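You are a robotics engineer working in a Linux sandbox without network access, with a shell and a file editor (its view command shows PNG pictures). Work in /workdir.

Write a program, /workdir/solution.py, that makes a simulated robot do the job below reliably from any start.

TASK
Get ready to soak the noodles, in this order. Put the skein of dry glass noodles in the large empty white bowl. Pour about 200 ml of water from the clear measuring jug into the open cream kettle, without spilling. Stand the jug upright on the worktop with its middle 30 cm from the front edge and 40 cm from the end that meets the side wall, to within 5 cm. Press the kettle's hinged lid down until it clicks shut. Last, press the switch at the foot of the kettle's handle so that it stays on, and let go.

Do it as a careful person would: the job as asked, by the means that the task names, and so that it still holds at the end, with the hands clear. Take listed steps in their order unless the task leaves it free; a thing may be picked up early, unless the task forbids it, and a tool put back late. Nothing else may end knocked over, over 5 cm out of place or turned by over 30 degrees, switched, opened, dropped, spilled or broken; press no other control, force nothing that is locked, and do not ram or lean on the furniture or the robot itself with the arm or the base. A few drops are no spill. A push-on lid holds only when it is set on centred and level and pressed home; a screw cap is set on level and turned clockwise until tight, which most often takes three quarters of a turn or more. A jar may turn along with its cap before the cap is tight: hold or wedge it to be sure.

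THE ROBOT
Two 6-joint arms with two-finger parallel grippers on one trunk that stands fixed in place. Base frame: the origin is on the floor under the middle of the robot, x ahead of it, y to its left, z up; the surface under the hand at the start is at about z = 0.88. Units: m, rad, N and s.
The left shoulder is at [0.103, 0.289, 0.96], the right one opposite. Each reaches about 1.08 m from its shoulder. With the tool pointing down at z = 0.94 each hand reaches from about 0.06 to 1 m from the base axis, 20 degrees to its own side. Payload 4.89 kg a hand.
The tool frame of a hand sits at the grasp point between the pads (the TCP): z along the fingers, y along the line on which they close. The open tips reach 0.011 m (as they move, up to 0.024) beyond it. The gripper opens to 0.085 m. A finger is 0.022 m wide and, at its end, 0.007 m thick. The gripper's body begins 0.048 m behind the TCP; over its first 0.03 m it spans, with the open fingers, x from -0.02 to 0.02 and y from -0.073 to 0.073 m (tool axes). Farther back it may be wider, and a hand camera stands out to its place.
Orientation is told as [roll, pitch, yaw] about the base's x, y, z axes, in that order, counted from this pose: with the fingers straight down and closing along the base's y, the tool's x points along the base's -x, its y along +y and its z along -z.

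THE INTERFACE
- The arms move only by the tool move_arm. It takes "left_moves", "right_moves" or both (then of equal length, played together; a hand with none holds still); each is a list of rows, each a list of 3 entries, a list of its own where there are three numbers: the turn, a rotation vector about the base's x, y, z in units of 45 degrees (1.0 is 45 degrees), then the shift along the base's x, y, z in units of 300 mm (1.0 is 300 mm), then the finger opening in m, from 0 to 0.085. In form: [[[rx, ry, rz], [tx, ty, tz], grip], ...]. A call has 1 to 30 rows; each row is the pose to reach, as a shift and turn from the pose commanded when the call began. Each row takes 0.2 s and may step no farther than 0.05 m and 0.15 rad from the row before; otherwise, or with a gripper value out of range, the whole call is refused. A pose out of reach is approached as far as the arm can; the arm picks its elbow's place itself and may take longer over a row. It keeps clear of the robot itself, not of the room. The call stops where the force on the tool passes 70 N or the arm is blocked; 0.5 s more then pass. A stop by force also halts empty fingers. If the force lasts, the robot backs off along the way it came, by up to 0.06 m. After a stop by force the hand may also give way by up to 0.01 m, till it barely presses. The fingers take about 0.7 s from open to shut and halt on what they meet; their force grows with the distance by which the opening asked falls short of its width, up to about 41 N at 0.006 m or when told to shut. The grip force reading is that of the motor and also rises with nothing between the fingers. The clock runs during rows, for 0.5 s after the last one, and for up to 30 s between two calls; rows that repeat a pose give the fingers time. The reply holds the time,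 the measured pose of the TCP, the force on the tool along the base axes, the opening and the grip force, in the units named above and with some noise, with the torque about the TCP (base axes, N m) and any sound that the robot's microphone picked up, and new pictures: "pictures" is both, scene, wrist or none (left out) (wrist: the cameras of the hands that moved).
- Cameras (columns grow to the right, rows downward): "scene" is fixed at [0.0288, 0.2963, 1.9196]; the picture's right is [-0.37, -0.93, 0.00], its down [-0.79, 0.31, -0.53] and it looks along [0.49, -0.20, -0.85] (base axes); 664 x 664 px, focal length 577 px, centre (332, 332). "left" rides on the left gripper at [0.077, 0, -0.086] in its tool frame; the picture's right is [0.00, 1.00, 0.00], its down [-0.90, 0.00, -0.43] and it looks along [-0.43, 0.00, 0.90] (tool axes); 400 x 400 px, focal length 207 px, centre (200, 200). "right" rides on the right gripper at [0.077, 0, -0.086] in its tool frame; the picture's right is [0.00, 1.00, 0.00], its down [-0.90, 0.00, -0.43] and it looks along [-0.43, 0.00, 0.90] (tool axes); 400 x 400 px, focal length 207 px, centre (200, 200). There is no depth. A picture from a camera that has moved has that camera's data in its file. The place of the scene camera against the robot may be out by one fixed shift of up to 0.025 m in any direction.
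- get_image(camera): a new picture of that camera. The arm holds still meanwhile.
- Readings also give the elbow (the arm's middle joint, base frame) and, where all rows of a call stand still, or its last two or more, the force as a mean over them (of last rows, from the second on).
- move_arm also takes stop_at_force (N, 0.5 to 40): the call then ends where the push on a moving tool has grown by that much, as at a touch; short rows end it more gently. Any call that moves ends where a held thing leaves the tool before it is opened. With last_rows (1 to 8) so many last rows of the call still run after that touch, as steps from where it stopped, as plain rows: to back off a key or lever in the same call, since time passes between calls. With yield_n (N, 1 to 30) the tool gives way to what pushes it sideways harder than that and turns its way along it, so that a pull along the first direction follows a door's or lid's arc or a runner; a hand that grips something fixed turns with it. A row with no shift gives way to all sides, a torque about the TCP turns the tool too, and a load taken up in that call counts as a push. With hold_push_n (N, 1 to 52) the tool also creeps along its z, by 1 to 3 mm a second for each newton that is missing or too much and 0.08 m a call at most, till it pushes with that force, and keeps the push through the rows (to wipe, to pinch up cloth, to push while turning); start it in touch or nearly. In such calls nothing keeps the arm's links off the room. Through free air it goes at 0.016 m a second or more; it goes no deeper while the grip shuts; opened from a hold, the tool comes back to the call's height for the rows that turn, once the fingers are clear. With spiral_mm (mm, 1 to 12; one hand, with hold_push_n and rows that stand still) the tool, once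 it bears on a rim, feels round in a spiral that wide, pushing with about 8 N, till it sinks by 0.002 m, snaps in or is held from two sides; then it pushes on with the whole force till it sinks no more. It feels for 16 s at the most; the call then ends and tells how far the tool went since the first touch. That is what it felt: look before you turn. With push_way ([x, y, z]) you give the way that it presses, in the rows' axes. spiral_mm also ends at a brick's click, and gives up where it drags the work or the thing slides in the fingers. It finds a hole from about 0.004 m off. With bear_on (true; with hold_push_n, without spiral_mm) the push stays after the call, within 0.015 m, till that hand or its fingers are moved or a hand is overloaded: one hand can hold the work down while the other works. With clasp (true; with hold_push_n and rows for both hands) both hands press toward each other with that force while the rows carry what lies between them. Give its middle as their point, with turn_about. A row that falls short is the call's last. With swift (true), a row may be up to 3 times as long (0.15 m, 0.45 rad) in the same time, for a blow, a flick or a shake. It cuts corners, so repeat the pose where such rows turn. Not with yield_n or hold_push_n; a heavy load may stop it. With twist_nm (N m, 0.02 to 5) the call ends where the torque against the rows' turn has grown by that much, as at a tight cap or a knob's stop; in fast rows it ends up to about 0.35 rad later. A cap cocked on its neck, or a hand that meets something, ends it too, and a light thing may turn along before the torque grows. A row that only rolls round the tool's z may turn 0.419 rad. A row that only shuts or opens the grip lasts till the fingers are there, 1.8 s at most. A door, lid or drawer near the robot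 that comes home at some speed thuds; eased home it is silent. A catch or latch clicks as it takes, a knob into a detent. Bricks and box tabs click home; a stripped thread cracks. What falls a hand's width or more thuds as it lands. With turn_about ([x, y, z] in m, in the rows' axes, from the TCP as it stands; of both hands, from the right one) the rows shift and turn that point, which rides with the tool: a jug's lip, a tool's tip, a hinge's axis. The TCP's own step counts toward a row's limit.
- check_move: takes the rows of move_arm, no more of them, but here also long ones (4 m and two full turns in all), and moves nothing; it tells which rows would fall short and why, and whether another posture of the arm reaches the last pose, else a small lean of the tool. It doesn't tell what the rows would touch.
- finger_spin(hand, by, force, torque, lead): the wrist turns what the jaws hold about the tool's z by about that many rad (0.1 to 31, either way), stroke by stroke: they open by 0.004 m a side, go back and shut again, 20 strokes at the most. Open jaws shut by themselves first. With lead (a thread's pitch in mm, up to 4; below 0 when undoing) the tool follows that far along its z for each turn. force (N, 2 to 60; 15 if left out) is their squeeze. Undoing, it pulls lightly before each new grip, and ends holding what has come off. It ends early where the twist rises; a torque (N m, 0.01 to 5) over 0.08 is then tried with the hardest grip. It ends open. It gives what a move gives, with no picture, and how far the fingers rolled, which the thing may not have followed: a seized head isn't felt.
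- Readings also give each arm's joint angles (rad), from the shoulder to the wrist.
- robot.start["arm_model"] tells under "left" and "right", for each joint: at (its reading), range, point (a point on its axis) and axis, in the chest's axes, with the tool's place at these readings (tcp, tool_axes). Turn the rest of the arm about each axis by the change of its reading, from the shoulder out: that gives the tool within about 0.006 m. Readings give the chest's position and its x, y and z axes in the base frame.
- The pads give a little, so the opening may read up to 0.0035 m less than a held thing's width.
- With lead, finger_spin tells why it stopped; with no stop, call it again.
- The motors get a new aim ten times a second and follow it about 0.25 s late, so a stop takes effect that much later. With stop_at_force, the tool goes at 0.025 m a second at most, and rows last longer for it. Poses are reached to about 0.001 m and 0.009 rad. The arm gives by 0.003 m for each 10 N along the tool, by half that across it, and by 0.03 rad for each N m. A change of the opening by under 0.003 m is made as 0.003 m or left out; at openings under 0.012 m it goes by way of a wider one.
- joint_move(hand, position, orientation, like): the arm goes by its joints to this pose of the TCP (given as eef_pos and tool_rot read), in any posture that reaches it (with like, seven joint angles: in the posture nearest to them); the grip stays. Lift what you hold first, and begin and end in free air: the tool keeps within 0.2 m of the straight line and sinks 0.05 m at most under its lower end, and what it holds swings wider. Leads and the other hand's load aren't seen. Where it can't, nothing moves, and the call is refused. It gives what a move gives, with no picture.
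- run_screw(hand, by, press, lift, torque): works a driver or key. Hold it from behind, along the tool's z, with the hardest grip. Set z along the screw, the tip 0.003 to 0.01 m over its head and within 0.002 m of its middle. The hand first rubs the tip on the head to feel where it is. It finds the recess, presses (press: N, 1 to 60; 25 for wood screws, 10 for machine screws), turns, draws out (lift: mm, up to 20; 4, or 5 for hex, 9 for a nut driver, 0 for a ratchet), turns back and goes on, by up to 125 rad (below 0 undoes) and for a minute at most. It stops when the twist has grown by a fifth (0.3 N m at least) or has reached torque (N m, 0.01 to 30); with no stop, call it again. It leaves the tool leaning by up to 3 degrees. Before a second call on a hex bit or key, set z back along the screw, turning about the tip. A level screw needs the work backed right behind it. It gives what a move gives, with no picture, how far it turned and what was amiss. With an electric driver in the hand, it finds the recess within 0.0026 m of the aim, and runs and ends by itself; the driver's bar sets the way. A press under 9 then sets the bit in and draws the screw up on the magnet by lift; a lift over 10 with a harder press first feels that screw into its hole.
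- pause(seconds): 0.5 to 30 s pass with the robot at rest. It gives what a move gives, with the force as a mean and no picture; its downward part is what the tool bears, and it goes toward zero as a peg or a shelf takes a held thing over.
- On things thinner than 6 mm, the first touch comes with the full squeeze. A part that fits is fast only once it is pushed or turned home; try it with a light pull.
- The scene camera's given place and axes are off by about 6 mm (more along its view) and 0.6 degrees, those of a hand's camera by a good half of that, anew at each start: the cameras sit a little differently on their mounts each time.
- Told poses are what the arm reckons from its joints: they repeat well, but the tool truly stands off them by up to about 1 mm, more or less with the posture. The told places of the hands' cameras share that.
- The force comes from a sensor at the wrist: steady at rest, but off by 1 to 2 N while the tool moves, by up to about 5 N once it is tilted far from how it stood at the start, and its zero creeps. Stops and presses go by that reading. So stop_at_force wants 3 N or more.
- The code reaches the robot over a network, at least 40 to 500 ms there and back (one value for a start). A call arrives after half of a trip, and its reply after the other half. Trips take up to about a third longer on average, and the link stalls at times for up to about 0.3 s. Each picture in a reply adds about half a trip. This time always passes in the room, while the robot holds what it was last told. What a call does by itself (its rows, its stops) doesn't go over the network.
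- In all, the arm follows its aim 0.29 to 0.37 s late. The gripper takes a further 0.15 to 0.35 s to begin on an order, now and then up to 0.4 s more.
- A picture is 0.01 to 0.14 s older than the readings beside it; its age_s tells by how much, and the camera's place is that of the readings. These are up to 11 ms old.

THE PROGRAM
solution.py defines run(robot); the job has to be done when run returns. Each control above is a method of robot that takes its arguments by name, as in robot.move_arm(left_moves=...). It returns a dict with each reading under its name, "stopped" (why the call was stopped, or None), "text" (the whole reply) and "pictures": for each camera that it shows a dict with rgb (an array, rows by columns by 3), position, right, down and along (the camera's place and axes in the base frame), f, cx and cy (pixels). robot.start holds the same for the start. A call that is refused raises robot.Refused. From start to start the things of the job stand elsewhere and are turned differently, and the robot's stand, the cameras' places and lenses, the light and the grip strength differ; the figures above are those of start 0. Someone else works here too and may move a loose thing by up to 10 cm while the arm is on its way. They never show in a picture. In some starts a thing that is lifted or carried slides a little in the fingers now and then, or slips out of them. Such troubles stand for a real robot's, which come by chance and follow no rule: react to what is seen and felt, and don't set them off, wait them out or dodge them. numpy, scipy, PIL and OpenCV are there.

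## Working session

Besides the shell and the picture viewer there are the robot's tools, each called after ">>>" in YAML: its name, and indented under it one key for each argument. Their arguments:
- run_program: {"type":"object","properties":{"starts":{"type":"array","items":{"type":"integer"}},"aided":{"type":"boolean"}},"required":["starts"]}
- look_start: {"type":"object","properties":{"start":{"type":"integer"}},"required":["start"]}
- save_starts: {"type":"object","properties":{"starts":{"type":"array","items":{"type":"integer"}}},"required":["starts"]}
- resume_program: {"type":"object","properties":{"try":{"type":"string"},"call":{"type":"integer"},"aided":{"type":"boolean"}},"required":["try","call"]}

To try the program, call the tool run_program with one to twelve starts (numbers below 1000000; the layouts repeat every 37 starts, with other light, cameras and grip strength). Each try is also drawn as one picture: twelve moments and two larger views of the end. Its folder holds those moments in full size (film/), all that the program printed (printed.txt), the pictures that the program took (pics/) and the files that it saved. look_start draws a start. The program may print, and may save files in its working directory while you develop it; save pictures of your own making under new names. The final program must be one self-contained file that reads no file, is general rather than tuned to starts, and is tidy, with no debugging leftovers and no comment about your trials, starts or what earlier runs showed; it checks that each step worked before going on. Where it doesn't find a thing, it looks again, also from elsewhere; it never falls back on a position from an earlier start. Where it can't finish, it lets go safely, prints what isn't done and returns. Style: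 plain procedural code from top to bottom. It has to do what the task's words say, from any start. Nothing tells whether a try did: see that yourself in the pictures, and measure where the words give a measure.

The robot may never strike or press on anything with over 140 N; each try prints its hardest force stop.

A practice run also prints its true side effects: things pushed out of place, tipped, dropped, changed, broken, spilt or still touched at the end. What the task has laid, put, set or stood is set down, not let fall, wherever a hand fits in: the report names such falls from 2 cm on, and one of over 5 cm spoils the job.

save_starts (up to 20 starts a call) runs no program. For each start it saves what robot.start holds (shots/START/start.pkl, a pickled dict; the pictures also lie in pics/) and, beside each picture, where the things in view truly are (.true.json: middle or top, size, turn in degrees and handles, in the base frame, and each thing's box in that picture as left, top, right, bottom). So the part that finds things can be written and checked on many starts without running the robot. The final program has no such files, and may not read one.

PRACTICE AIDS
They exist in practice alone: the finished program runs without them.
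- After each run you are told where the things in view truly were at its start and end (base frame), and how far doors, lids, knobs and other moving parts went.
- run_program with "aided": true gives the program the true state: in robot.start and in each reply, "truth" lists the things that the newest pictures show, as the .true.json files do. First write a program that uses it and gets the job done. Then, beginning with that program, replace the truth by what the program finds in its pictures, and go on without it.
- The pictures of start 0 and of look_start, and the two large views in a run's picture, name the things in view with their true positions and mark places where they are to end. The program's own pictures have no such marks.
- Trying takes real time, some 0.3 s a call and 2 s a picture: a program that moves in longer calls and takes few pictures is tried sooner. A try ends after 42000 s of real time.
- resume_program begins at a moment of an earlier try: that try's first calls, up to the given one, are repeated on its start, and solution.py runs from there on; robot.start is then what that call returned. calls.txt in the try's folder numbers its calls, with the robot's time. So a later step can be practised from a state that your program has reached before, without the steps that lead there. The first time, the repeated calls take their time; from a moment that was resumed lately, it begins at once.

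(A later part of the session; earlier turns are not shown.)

>>> run_program:
  starts: [3,36]
  aided: true

```text
start 3: the program ran to its end; ended at 297 s after 186 calls; force stops 0; side effects: none; picture: runs/010_start3/film.png
truly, at the start (base frame, m): skein of dry glass noodles middle [0.45, 0.248, 0.895], turned -50.0 degrees; soaking bowl middle [0.461, -0.206, 0.922], turned -86.0 degrees; measuring jug middle [0.602, 0.067, 0.952], turned 153.0 degrees; kettle middle [1.025, 0.317, 0.994], turned -70.0 degrees; worktop left of the sink top [0.55, -0.1, 0.88], turned -90.0 degrees; kettle lid middle [1.033, 0.297, 1.152], turned to 82.0 degrees (shut 0.0, open 82.0); kettle switch middle [0.942, 0.262, 0.918], turned to 0.0 degrees (shut 0.0, open 14.0)
truly, at the end (base frame, m): skein of dry glass noodles middle [0.461, -0.206, 0.926], turned -55.0 degrees; soaking bowl middle [0.461, -0.206, 0.922], turned -86.0 degrees; measuring jug middle [0.626, 0.235, 0.952], turned 98.0 degrees; kettle middle [1.025, 0.317, 0.994], turned -70.0 degrees; kettle lid middle [1.033, 0.297, 1.152], turned to 81.9 degrees (shut 0.0, open 82.0); kettle switch middle [0.942, 0.262, 0.918], turned to 0.0 degrees (shut 0.0, open 14.0); kettle base plug middle [1.238, 0.21, 1.04], turned -90.0 degrees; kettle base middle [1.014, 0.347, 0.891], turned -70.0 degrees; kettle base cord middle [1.182, 0.264, 0.908]; saucepan middle [0.913, -0.092, 1.012], turned -150.0 degrees; dish cloth middle [0.791, 0.376, 0.896], its own corners [[0.76, 0.407, 0.881], [0.72, 0.327, 0.882], [0.862, 0.317, 0.881], [0.888, 0.493, 0.892]], 30% lying open; induction plate middle [0.965, -0.05, 0.912], turned -90.0 degrees
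truly, parts that move: kettle lid turns from 0 (shut) to 82 (open) degrees: 82 at the start, 81.9 to 82 on the way, 81.9 at the end; kettle switch turns from 0 (shut) to 14 (open) degrees: 0 at the start, 0 to 0 on the way, 0 at the end; second top drawer slides from 0 (shut) to 475 (open) mm: 0 at the start, 0 to 0 on the way, 0 at the end; induction plate heat dial turns from 210 (shut) to 0 (open) degrees: 210 at the start, 210 to 210 on the way, 210 at the end; kitchen scale tare button slides from 0 (shut) to 2 (open) mm: -0 at the start, -0 to -0 on the way, -0 at the end; second second drawer slides from 0 (shut) to 475 (open) mm: 0 at the start, 0 to 0 on the way, 0 at the end
0.002] F [-0.7, -4.6, -4.4] T [0.38, -0.43, 0.45] w 0.0095 32.9 !! ['stopped in row 1 (left hand): the force on the tool changed by as much as was asked; the commanded pose now li']
  t=257.8 l [0.6404, 0.2865, 0.9945] [-0.002, -1.051, 0.003] F [-0.7, -4.6, -3.5] T [0.35, -0.45, 0.54] w 0.022 0.0 
  t=259.4 l [0.6409, 0.2895, 0.9943] [0.0, -1.051, 0.002] F [0.0, -4.9, -4.7] T [0.36, -0.49, 0.52] w 0.03 0.2 
  t=261.1 l [0.5975, 0.2932, 1.0195] [0.0, -1.051, 0.002] F [-0.1, -4.9, -4.8] T [0.36, -0.47, 0.51] w 0.03 0.1 
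   weigh [3.55, 3.12, 3.47, 3.68, 3.5, 3.4, 3.42, 3.6] 3.468
RESULT water 292 last 72.8 poured tilted 197 upright 230 rest 63
  t=283.4 l [0.5542, 0.3032, 1.0442] [-0.002, -1.051, 0.003] F [-0.2, -5.2, -3.7] T [0.39, -0.48, 0.58] w 0.03 0.1 
 pic v29_released {'skein o': ([0.461, -0.206, 0.926], -55.0, 0), 'soaking': ([0.461, -0.206, 0.922], -86.0, 0), 'measuri': ([0.626, 0.235, 0.952], 98.0, 0)}
  t=285.4 l [0.5641, 0.2318, 1.0406] [0.002, -0.489, 0.138] F [-0.4, -2.0, -2.3] T [0.28, -0.21, 0.1] w 0.0851 0.0 
 pic v30_levelafter {'skein o': ([0.461, -0.206, 0.926], -55.0, 0), 'soaking': ([0.461, -0.206, 0.922], -86.0, 0), 'measuri': ([0.626, 0.235, 0.952], 98.0, 0)}
  t=287.0 l [0.5265, 0.2266, 0.9838] [-0.005, -0.869, 0.14] F [-0.2, -3.7, -3.0] T [0.4, -0.34, 0.36] w 0.0851 0.1 
 pic v31_levelafterlow {'skein o': ([0.461, -0.206, 0.926], -55.0, 0), 'soaking': ([0.461, -0.206, 0.922], -86.0, 0), 'measuri': ([0.626, 0.235, 0.952], 98.0, 0)}
  t=289.0 l [0.5262, 0.2266, 1.1598] [-0.004, -0.868, 0.138] F [-0.7, -3.8, -3.5] T [0.42, -0.43, 0.34] w 0.0851 0.0 
  t=291.5 l [0.6581, 0.2208, 1.1703] [0.005, -0.004, -0.001] F [-0.6, -0.3, 0.1] T [0.04, -0.1, 0.01] w 0.0851 0.1 
 pic v32_jugtop {'skein o': ([0.461, -0.206, 0.926], -55.0, 0), 'soaking': ([0.461, -0.206, 0.922], -86.0, 0), 'measuri': ([0.626, 0.235, 0.952], 98.0, 0)}
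  t=294.1 l [0.9031, 0.2034, 1.2174] [-0.004, -0.869, 0.355] F [-0.4, -3.4, -2.2] T [0.38, -0.27, 0.28] w 0.0 26.5 
  t=295.9 l [1.0235, 0.2487, 1.2167] [0.002, -0.878, 0.345] F [-0.2, -2.7, -2.4] T [0.35, -0.27, 0.23] w 0.0 26.1 !! ['left hand out of reach, approached as far as the arm can: row 4 (row 4: joint 3 at its end (1 is at the should']
  t=296.8 l [1.024, 0.2486, 1.2162] [0.0, -0.88, 0.346] F [0.0, -3.3, -1.9] T [0.37, -0.2, 0.31] w 0.0 26.3 !! ['left hand out of reach, approached as far as the arm can: row 1 (row 1: joint 3 at its end (1 is at the should']
Not done: the left hand can't get to [1.034 0.251 1.218]

start 36: the program ran to its end; ended at 400 s after 209 calls; force stops 0; side effects: none; picture: runs/010_start36/film.png
truly, at the start (base frame, m): skein of dry glass noodles middle [0.36, 0.245, 0.895], turned 102.0 degrees; soaking bowl middle [0.552, -0.438, 0.922], turned -32.0 degrees; measuring jug middle [0.517, 0.02, 0.952], turned 154.0 degrees; kettle middle [0.975, 0.317, 0.994], turned -70.0 degrees; worktop left of the sink top [0.5, -0.1, 0.88], turned -90.0 degrees; kettle lid middle [0.983, 0.297, 1.152], turned to 82.0 degrees (shut 0.0, open 82.0); kettle switch middle [0.892, 0.262, 0.918], turned to 0.0 degrees (shut 0.0, open 14.0)
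truly, at the end (base frame, m): skein of dry glass noodles middle [0.552, -0.438, 0.926], turned -18.0 degrees; soaking bowl middle [0.552, -0.438, 0.922], turned -32.0 degrees; measuring jug middle [0.602, 0.206, 0.952], turned 91.0 degrees; kettle middle [0.975, 0.317, 0.994], turned -70.0 degrees; worktop left of the sink top [0.5, -0.1, 0.88], turned -90.0 degrees; kettle lid middle [0.966, 0.344, 1.095], turned to -0.0 degrees (shut 0.0, open 82.0); kettle switch middle [0.893, 0.262, 0.909], turned to 14.0 degrees (shut 0.0, open 14.0)
truly, parts that move: kettle lid turns from 0 (shut) to 82 (open) degrees: 82 at the start, -0 to 82 on the way, -0 at the end; kettle switch turns from 0 (shut) to 14 (open) degrees: 0 at the start, 0 to 14 on the way, 14 at the end; kitchen scale tare button slides from 0 (shut) to 2 (open) mm: -0 at the start, -0 to -0 on the way, -0 at the end; induction plate heat dial turns from 210 (shut) to 0 (open) degrees: 210 at the start, 210 to 210 on the way, 210 at the end
] T [-0.11, 0.11, -0.03] w 0.0 18.9 !! ['stopped in row 4 (left hand): the force on the tool changed by as much as was asked; the commanded pose now li']
  t=373.3 l [0.9467, 0.3544, 1.1466] [-0.003, -0.873, 0.353] F [1.4, 1.3, 2.7] T [-0.03, 0.17, 0.06] w 0.0 16.3 !! ['stopped in row 6 (left hand): the force on the tool changed by as much as was asked; the commanded pose now li']
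  t=375.6 l [0.9468, 0.3537, 1.1442] [0.002, -0.88, 0.351] F [1.8, 0.9, -0.7] T [-0.09, 0.22, 0.03] w 0.0 18.5 !! ['heard: click', 'stopped in row 7 (left hand): the force on the tool changed by as much as was asked; the commanded pose now li']
LID True
  t=376.9 l [0.9472, 0.3542, 1.1849] [-0.005, -0.867, 0.354] F [1.9, 1.2, -0.8] T [-0.1, 0.22, -0.01] w 0.0 18.9 
  t=378.8 l [0.7973, 0.2844, 1.1432] [0.005, -0.527, 0.344] F [1.7, 0.1, -0.4] T [-0.02, 0.27, 0.08] w 0.0849 0.0 
 pic v34_kettle {'skein o': ([0.552, -0.438, 0.926], -18.0, 0), 'soaking': ([0.552, -0.438, 0.922], -32.0, 0), 'measuri': ([0.602, 0.206, 0.952], 91.0, 0)}
  t=381.1 l [0.8439, 0.2322, 1.0295] [-0.003, -0.611, 0.529] F [0.4, 1.0, 0.2] T [-0.16, 0.15, -0.01] w 0.0 21.3 
 pic v35_switchoff {'skein o': ([0.552, -0.438, 0.926], -18.0, 0), 'soaking': ([0.552, -0.438, 0.922], -32.0, 0), 'measuri': ([0.602, 0.206, 0.952], 91.0, 0)}
  t=383.4 l [0.8796, 0.2531, 0.9723] [-0.005, -0.609, 0.529] F [0.9, 0.1, 0.0] T [-0.04, 0.19, 0.08] w 0.0 21.3 
  t=387.7 l [0.8793, 0.2523, 0.9439] [-0.005, -0.609, 0.529] F [1.5, 0.4, 1.1] T [-0.08, 0.19, 0.03] w 0.0 21.5 !! ['stopped in row 18 (left hand): the force on the tool changed by as much as was asked; the commanded pose now l']
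  t=390.5 l [0.8794, 0.2531, 0.931] [-0.005, -0.609, 0.527] F [1.0, 0.6, 1.3] T [-0.1, 0.24, 0.03] w 0.0 20.7 !! ['heard: click', 'stopped in row 10 (left hand): the force on the tool changed by as much as was asked; the commanded pose now l']
SWITCH True
  t=391.9 l [0.879, 0.2521, 0.9711] [0.007, -0.609, 0.52] F [1.3, 0.2, -1.2] T [0.0, 0.16, 0.05] w 0.0 21.0 
  t=393.4 l [0.844, 0.233, 1.0286] [-0.005, -0.609, 0.525] F [1.2, 1.2, -0.4] T [-0.13, 0.22, 0.02] w 0.0 20.8 
 pic v36_switchon {'skein o': ([0.552, -0.438, 0.926], -18.0, 0), 'soaking': ([0.552, -0.438, 0.922], -32.0, 0), 'measuri': ([0.602, 0.206, 0.952], 91.0, 0)}
  t=395.8 l [0.844, 0.2332, 1.1808] [-0.004, -0.608, 0.525] F [1.1, 0.8, -0.4] T [-0.1, 0.19, 0.04] w 0.0 21.2 
  t=399.9 l [0.4199, 0.3587, 1.4197] [-0.002, -0.356, 0.002] F [0.6, -0.8, -0.5] T [0.08, 0.13, 0.07] w 0.0 21.2
```

```bash
cd /workdir; for s in 3 36; do echo == $s; grep -E "weigh|WATER|RESULT|tilts|!!|^turn|^spot|^pick|^drop|pic v(1[4-9]|2[0-9])" runs/010_start$s/printed.txt | sed "s/'skein o'.*'measuri'//; s/(left hand): the force.*//" | cut -c1-190; done; ls -la --time-style=full-iso runs/010_start3/{v01_start.png,printed.txt} runs/010_start36/printed.txt
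```

```text
== 3
pick left {'left': 0.7434224909161681, 'right': 0.7735140593421685} 0.08829792676382824 [ 0.  0. -1.]
drop 0.015502820326732527 [ 0.  0. -1.]
  t=32.2 l [0.4612, -0.2058, 0.9354] [0.0, -0.002, -0.876] F [-0.4, 0.7, -0.1] T [-0.11, -0.05, 0.02] w 0.0536 7.6 !! ['stopped in row 3 
 pic v14_kettle {: ([0.602, 0.067, 0.952], 153.0, 0)}
 pic v15_jugtop {: ([0.602, 0.067, 0.952], 153.0, 0)}
spot [0.61 0.1 ]
turn (np.float64(123.0), 180, -63.0)
 pic v16_jughandle {: ([0.602, 0.067, 0.952], 153.0, 0)}
 pic v17_jugturned {: ([0.611, 0.114, 0.952], 91.0, 0)}
 pic v18_levelbefore {: ([0.611, 0.114, 0.952], 91.0, 0)}
 pic v19_levelbeforelow {: ([0.611, 0.114, 0.952], 91.0, 0)}
   weigh [3.44, 3.18, 3.41, 3.33, 3.55, 2.68, 3.05, 2.94] 3.198
 pic v20_jugside {: ([0.611, 0.114, 0.952], 91.0, 0)}
 pic v21_juggripped {: ([0.612, 0.113, 0.953], 91.0, 0)}
   weigh [7.94, 7.31, 7.35, 8.03, 7.39, 7.11, 7.52, 7.42] 7.509
 pic v22_juglifted {: ([0.611, 0.115, 0.964], 91.0, 4)}
WATER 292.4750254841997
tilts 46.28281090723752 58.28281090723752 72.83046636085628
 pic v23_carry {: ([0.764, 0.304, 1.166], 107.0, 3)}
   weigh [5.65, 5.21, 5.47, 5.49, 5.3, 5.15, 5.26, 4.81] 5.292
 pic v24_ready {: ([0.975, 0.478, 1.159], 107.0, 49)}
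 pic v25_readyscene {: ([0.975, 0.478, 1.159], 107.0, 49)}
 pic v26_pourscene {: ([0.975, 0.463, 1.18], 110.0, 75)}
   weigh [3.5, 3.24, 3.15, 3.28, 3.53, 3.43, 3.36, 3.39] 3.36
 pic v27_poured {: ([0.972, 0.476, 1.159], 108.0, 49)}
   weigh [5.63, 5.76, 5.37, 5.4, 5.64, 5.37, 5.33, 5.69] 5.524
 pic v28_jugback {: ([0.649, 0.207, 0.964], 92.0, 7)}
  t=256.1 l [0.6406, 0.2863, 0.9941] [0.0, -1.051, 0.002] F [-0.7, -4.6, -4.4] T [0.38, -0.43, 0.45] w 0.0095 32.9 !! ['stopped in row 1 
   weigh [3.55, 3.12, 3.47, 3.68, 3.5, 3.4, 3.42, 3.6] 3.468
RESULT water 292 last 72.8 poured tilted 197 upright 230 rest 63
 pic v29_released {: ([0.626, 0.235, 0.952], 98.0, 0)}
  t=295.9 l [1.0235, 0.2487, 1.2167] [0.002, -0.878, 0.345] F [-0.2, -2.7, -2.4] T [0.35, -0.27, 0.23] w 0.0 26.1 !! ['left hand out of reach, approached as far as the arm can: row 4 (row 4:
  t=296.8 l [1.024, 0.2486, 1.2162] [0.0, -0.88, 0.346] F [0.0, -3.3, -1.9] T [0.37, -0.2, 0.31] w 0.0 26.3 !! ['left hand out of reach, approached as far as the arm can: row 1 (row 1: joint
== 36
pick right {'left': 0.9890540935661709, 'right': 0.7295375247374188} 0.06400411089183655 [ 0.  0. -1.]
drop 0.015502820326732562 [ 0.  0. -1.]
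  t=47.3 r [0.5517, -0.4379, 0.9349] [-0.002, 0.004, -0.317] F [0.3, 0.3, -1.4] T [-0.05, 0.03, 0.01] w 0.0541 6.0 !! ['stopped in row 2 (right hand): the force on the tool changed by as muc
 pic v14_kettle {: ([0.517, 0.02, 0.952], 154.0, 0)}
 pic v15_jugtop {: ([0.517, 0.02, 0.952], 154.0, 0)}
spot [0.54 0.1 ]
turn (np.float64(124.0), 180, -64.0)
 pic v16_jughandle {: ([0.517, 0.02, 0.952], 154.0, 0)}
 pic v17_jugturned {: ([0.539, 0.113, 0.952], 91.0, 0)}
 pic v18_levelbefore {: ([0.539, 0.113, 0.952], 91.0, 0)}
 pic v19_levelbeforelow {: ([0.539, 0.113, 0.952], 91.0, 0)}
   weigh [0.14, 0.62, 0.19, 0.66, 0.69, 1.14, 0.87, 0.37] 0.585
 pic v20_jugside {: ([0.539, 0.113, 0.952], 91.0, 0)}
 pic v21_juggripped {: ([0.54, 0.111, 0.953], 91.0, 0)}
   weigh [4.45, 4.65, 4.89, 4.35, 4.4, 4.21, 4.59, 4.78] 4.54
 pic v22_juglifted {: ([0.54, 0.112, 0.978], 91.0, 4)}
WATER 256.1600407747197
tilts 48.54399749078648 60.54399749078648 76.55428134556576
 pic v23_carry {: ([0.715, 0.302, 1.179], 107.0, 3)}
   weigh [3.88, 3.85, 4.11, 3.76, 4.02, 3.6, 4.54, 4.48] 4.03
 pic v24_ready {: ([0.93, 0.465, 1.17], 107.0, 51)}
 pic v25_readyscene {: ([0.93, 0.465, 1.17], 107.0, 51)}
 pic v26_pourscene {: ([0.935, 0.446, 1.19], 110.0, 79)}
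   weigh [1.61, 1.88, 2.34, 2.12, 1.77, 2.05, 2.16, 1.24] 1.896
 pic v27_poured {: ([0.93, 0.465, 1.17], 107.0, 51)}
   weigh [2.58, 2.68, 3.01, 3.07, 1.82, 2.48, 2.2, 2.8] 2.58
 pic v28_jugback {: ([0.602, 0.204, 0.979], 90.0, 3)}
  t=308.7 l [0.5902, 0.2862, 0.9749] [-0.016, -1.051, 0.016] F [3.3, 0.0, -2.9] T [0.1, 0.26, 0.02] w 0.0099 26.2 !! ['stopped in row 2 
   weigh [0.11, 0.8, 0.48, 0.59, 0.23, 0.34, 0.48, 0.2] 0.404
RESULT water 256 last 76.6 poured tilted 218 upright 181 rest 75
 pic v29_released {: ([0.602, 0.206, 0.952], 91.0, 0)}
  t=367.9 l [0.9467, 0.3544, 1.1469] [0.005, -0.873, 0.34] F [2.5, 0.7, 0.8] T [-0.08, 0.17, 0.03] w 0.0 19.0 !! ['stopped in row 16 
  t=369.5 l [0.9466, 0.3544, 1.1468] [0.003, -0.873, 0.34] F [2.8, 0.8, 2.1] T [-0.12, 0.21, -0.02] w 0.0 19.0 !! ['stopped in row 4 
  t=371.2 l [0.9467, 0.3544, 1.1466] [0.006, -0.874, 0.34] F [3.2, 0.9, 2.2] T [-0.11, 0.11, -0.03] w 0.0 18.9 !! ['stopped in row 4 
  t=373.3 l [0.9467, 0.3544, 1.1466] [-0.003, -0.873, 0.353] F [1.4, 1.3, 2.7] T [-0.03, 0.17, 0.06] w 0.0 16.3 !! ['stopped in row 6 
  t=375.6 l [0.9468, 0.3537, 1.1442] [0.002, -0.88, 0.351] F [1.8, 0.9, -0.7] T [-0.09, 0.22, 0.03] w 0.0 18.5 !! ['heard: click', 'stopped in row 7 
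  t=387.7 l [0.8793, 0.2523, 0.9439] [-0.005, -0.609, 0.529] F [1.5, 0.4, 1.1] T [-0.08, 0.19, 0.03] w 0.0 21.5 !! ['stopped in row 18 
  t=390.5 l [0.8794, 0.2531, 0.931] [-0.005, -0.609, 0.527] F [1.0, 0.6, 1.3] T [-0.1, 0.24, 0.03] w 0.0 20.7 !! ['heard: click', 'stopped in row 10 
-rw-r--r-- 1 agent agent  13077 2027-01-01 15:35:35.803772219 +0000 runs/010_start3/printed.txt
-rw-r--r-- 1 agent agent 247250 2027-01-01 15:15:17.988826471 +0000 runs/010_start3/v01_start.png
-rw-r--r-- 1 agent agent  16372 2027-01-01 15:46:09.805509532 +0000 runs/010_start36/printed.txt
```

```bash
cd /workdir; ls; ls src dev runs 2>/dev/null; cat src/a_head.py
```

```text
dev
pics
runs
shots
solution.py
src
start0
dev:
e1.py
e2.py
e3.py
e4.py
e5.py
kin.py
lib0.py
m0.png
m1.png
m2.png
m3.png
mont.py
rect.py
search.py
show.py
tab.py
v.png
v1.png

runs:
002_start1
004_start4
005_start4
006_start4
007_start4
008_start4
009_start4
010_start3
010_start36

src:
a_head.py
b_truth.py
c_job0.py
dev_log.py
"""Get ready to soak the noodles.

Skein into the bowl, 200 ml from the jug into the kettle, jug to its place, lid shut, kettle on.
Lengths are in metres and angles in degrees; places are in the base frame.
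"""
import cv2
import numpy as np
from scipy import ndimage, optimize
from scipy.spatial.transform import Rotation

# The job
POUR_ML = 200.0
GOAL_FROM_FRONT, GOAL_FROM_WALL = 0.30, 0.40

# The things (heights are above the worktop)
TOP = 0.88
SKEIN_LENGTH, SKEIN_WIDTH, SKEIN_HEIGHT = 0.100, 0.056, 0.030
BOWL_RADIUS, BOWL_FOOT, BOWL_HEIGHT = 0.094, 0.035, 0.085
# Jug frame: origin under its axis, x toward the handle, z up.
JUG_FOOT, JUG_RIM, JUG_HEIGHT, JUG_KG = 0.050, 0.060, 0.145, 0.147
JUG_BAR = 0.094
JUG_LIP = np.array([-0.072, 0.0, 0.141])
# Water (ml) that stays in the jug when it is held at a tilt.
KEEPS_TILT = [35, 45, 50, 55, 60, 64, 68, 71, 74, 77, 80, 84]
KEEPS_ML = [700, 520, 430, 345, 265, 200, 148, 112, 80, 52, 28, 5]
# Kettle frame: origin under its axis, x toward the handle, z up.
KETTLE_RIM = 0.212
LID_HINGE = np.array([0.0617, 0.0, 0.215])
LID_OPEN = 82.0
SWITCH_BEARING, SWITCH_RADIUS, SWITCH_HEIGHT = -60.0, 0.114, 0.042

# The robot
UP = np.array([0.0, 0.0, 1.0])
TOOL_DOWN = np.diag([-1.0, 1.0, -1.0])
CAMERA_IN_TOOL = np.array([0.077, 0.0, -0.086])
FINGERTIP = 0.024
SHOULDER_HEIGHT, ARM_LENGTH, ARM_OFFSET, WRIST_LINK, HAND_LENGTH = 0.96, 0.817, 0.133, 0.100, 0.242
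WRIST_TURN = 168.0
# Balls (x, y, z, radius in the tool frame) that hold the hand, its camera and its wrist.
HAND_BALLS = np.array([
    (0, 0.042, -0.005, 0.013), (0, -0.042, -0.005, 0.013), (0, 0.052, -0.035, 0.019),
    (0, -0.052, -0.035, 0.019), (0, 0.050, -0.065, 0.024), (0, -0.050, -0.065, 0.024),
    (0, 0, -0.095, 0.045), (0, 0, -0.135, 0.045), (0, 0, -0.185, 0.045), (0, 0, -0.242, 0.06),
    (-0.04, 0, -0.11, 0.028), (0.08, 0, -0.092, 0.028), (0.05, 0, -0.11, 0.02)])


class NotDone(Exception):
    """A step of the job can't be finished."""


# ---------------------------------------------------------------- geometry

def turn(axis, angle):
    return Rotation.from_rotvec(np.asarray(axis, float) * np.radians(angle)).as_matrix()


def along(bearing):
    """Level unit vector with this bearing."""
    return np.array([np.cos(np.radians(bearing)), np.sin(np.radians(bearing)), 0.0])


def bearing_of(vector):
    return np.degrees(np.arctan2(vector[1], vector[0]))


def wrap(angle):
    return (angle + 180.0) % 360.0 - 180.0


def at(place, height=0.0):
    """The point at this height above a place on the worktop."""
    return np.array([place[0], place[1], TOP + height])


def apart(a, b):
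    return float(np.hypot(a[0] - b[0], a[1] - b[1]))


def aim(bearing, pitch=90.0):
    """Tool axes for fingers that point along a bearing, pitched down (90 is straight down)."""
    return turn(UP, bearing) @ turn([0, 1, 0], pitch - 90.0) @ TOOL_DOWN


def heading_of(axes):
    return bearing_of(axes[:, 1]) - 90.0


def arm_base(bot, hand):
    return np.array(bot["robot"].start["arm_model"][hand]["point"][0]) + UP * SHOULDER_HEIGHT


def arm_bearing(bot, hand, point, axes):
    """Bearing of the upright plane in which the arm lies at this tool pose."""
    wrist = point - HAND_LENGTH * axes[:, 2] - arm_base(bot, hand)
    offset = np.degrees(np.arcsin(min(1.0, ARM_OFFSET / np.hypot(wrist[0], wrist[1]))))
    return bearing_of(wrist) + (offset if hand == "left" else -offset)


def posture(bot, hand, point, axes):
    """Spare reach, the forearm's end and the last joint's angle at this tool pose."""
    across = along(arm_bearing(bot, hand, point, axes) + 90.0)
    link = np.cross(axes[:, 2], across)
    link /= np.linalg.norm(link)
    side = 1.0 if hand == "left" else -1.0
    forearm_end = point - HAND_LENGTH * axes[:, 2] - WRIST_LINK * link + side * ARM_OFFSET * across
    spare = ARM_LENGTH - np.linalg.norm(forearm_end - arm_base(bot, hand))
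    return spare, forearm_end, np.degrees(np.arctan2(-axes[:, 1] @ link, -axes[:, 0] @ link))


# ---------------------------------------------------------------- motion

def pose(bot, hand):
    reply = bot["reply"]
    axes = Rotation.from_euler("xyz", reply[hand + "_tool_rot"]).as_matrix() @ TOOL_DOWN
    return np.array(reply[hand + "_eef_pos"]), axes


def opening(bot, hand):
    return bot["reply"][hand + "_grip_width"]


def follow(bot, hand, poses, **options):
    """Play tool poses, one a row. Tells whether they all ran."""
    for first in range(0, len(poses), 30):
        here, axes = pose(bot, hand)
        rows = [[(Rotation.from_matrix(a @ axes.T).as_rotvec() / (np.pi / 4)).tolist(),
                 ((p - here) / 0.3).tolist(), bot["grip"][hand]] for p, a in poses[first:first + 30]]
        bot["reply"] = bot["robot"].move_arm(**{hand + "_moves": rows}, pictures="none", **options)
        bot["heard"] += str(bot["reply"].get("heard") or "")
        log(bot, hand)  # DEV
        if bot["reply"]["stopped"]:
            return False
    return True


def move(bot, hand, point, axes=None, step=0.035, swing=6.0, gentle=False, **options):
    """Go straight to a pose, turning the way that the wrist allows. Tells whether it got there."""
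    here, now = pose(bot, hand)
    point = np.asarray(point, float)
    axes = now if axes is None else axes
    ends = [arm_bearing(bot, hand, p, a) for p, a in ((here, now), (point, axes))]
    spin = (ends[1] + wrap(heading_of(axes) - ends[1])) - (ends[0] + wrap(heading_of(now) - ends[0]))
    tip = Rotation.from_matrix(turn(UP, -spin) @ axes @ now.T).as_rotvec(degrees=True)
    rows = max(1.0, np.linalg.norm(point - here) / step, np.hypot(spin, np.linalg.norm(tip)) / swing)
    count = int(np.ceil(rows * (1.6 if gentle else 1.0)))
    shares = np.arange(1, count + 1) / count
    if gentle:
        shares = (1 - np.cos(np.pi * shares)) / 2
    poses = [(here + s * (point - here), turn(UP, s * spin) @ turn(tip, s) @ now) for s in shares]
    return follow(bot, hand, poses, **options) and np.linalg.norm(pose(bot, hand)[0] - point) < 0.008


def go(bot, hand, point, axes=None, **options):
    """A move through free air, which has to arrive."""
    if not (move(bot, hand, point, axes, **options) or move(bot, hand, point, axes, **options)):
        raise NotDone("the %s hand can't get to %s" % (hand, np.round(point, 3)))


def shift(bot, hand, by, **options):
    return move(bot, hand, pose(bot, hand)[0] + by, **options)


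def rise(bot, hand, height):
    """Go straight up until the tool is at least this high above the worktop."""
    here = pose(bot, hand)[0]
    if here[2] < TOP + height - 0.005:
        move(bot, hand, at(here, height))


def set_grip(bot, hand, width):
    bot["grip"][hand] = float(np.clip(width, 0.0, 0.085))
    rows = [[[0, 0, 0], [0, 0, 0], bot["grip"][hand]]] * 3
    bot["reply"] = bot["robot"].move_arm(**{hand + "_moves": rows}, pictures="none")
    log(bot, hand)  # DEV
    return opening(bot, hand)


def weigh(bot, count=8):
    """Downward force on the left tool. The sensor settles anew after each move, so it is averaged."""
    readings = []
    for _ in range(count):
        grip = bot["grip"]["left"]
        rows = [[[0, 0, 0], [0, 0, z / 0.3], grip] for z in (0.003, 0.005, 0.003, 0.0)]
        bot["robot"].move_arm(left_moves=rows, pictures="none")
        bot["reply"] = bot["robot"].pause(seconds=0.6)
        readings.append(-bot["reply"]["left_mean force"][2])
    print("   weigh", readings, round(np.mean(readings), 3))  # DEV
    return float(np.mean(readings))


def park(bot, hand):
    """Take a hand up and out of the other one's way."""
    rise(bot, hand, 0.30)
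    if hand == "left":
        go(bot, hand, [0.42, 0.36, 1.42], aim(0, 70))
    else:
        go(bot, hand, [0.28, -0.62, 1.30], aim(0))
```

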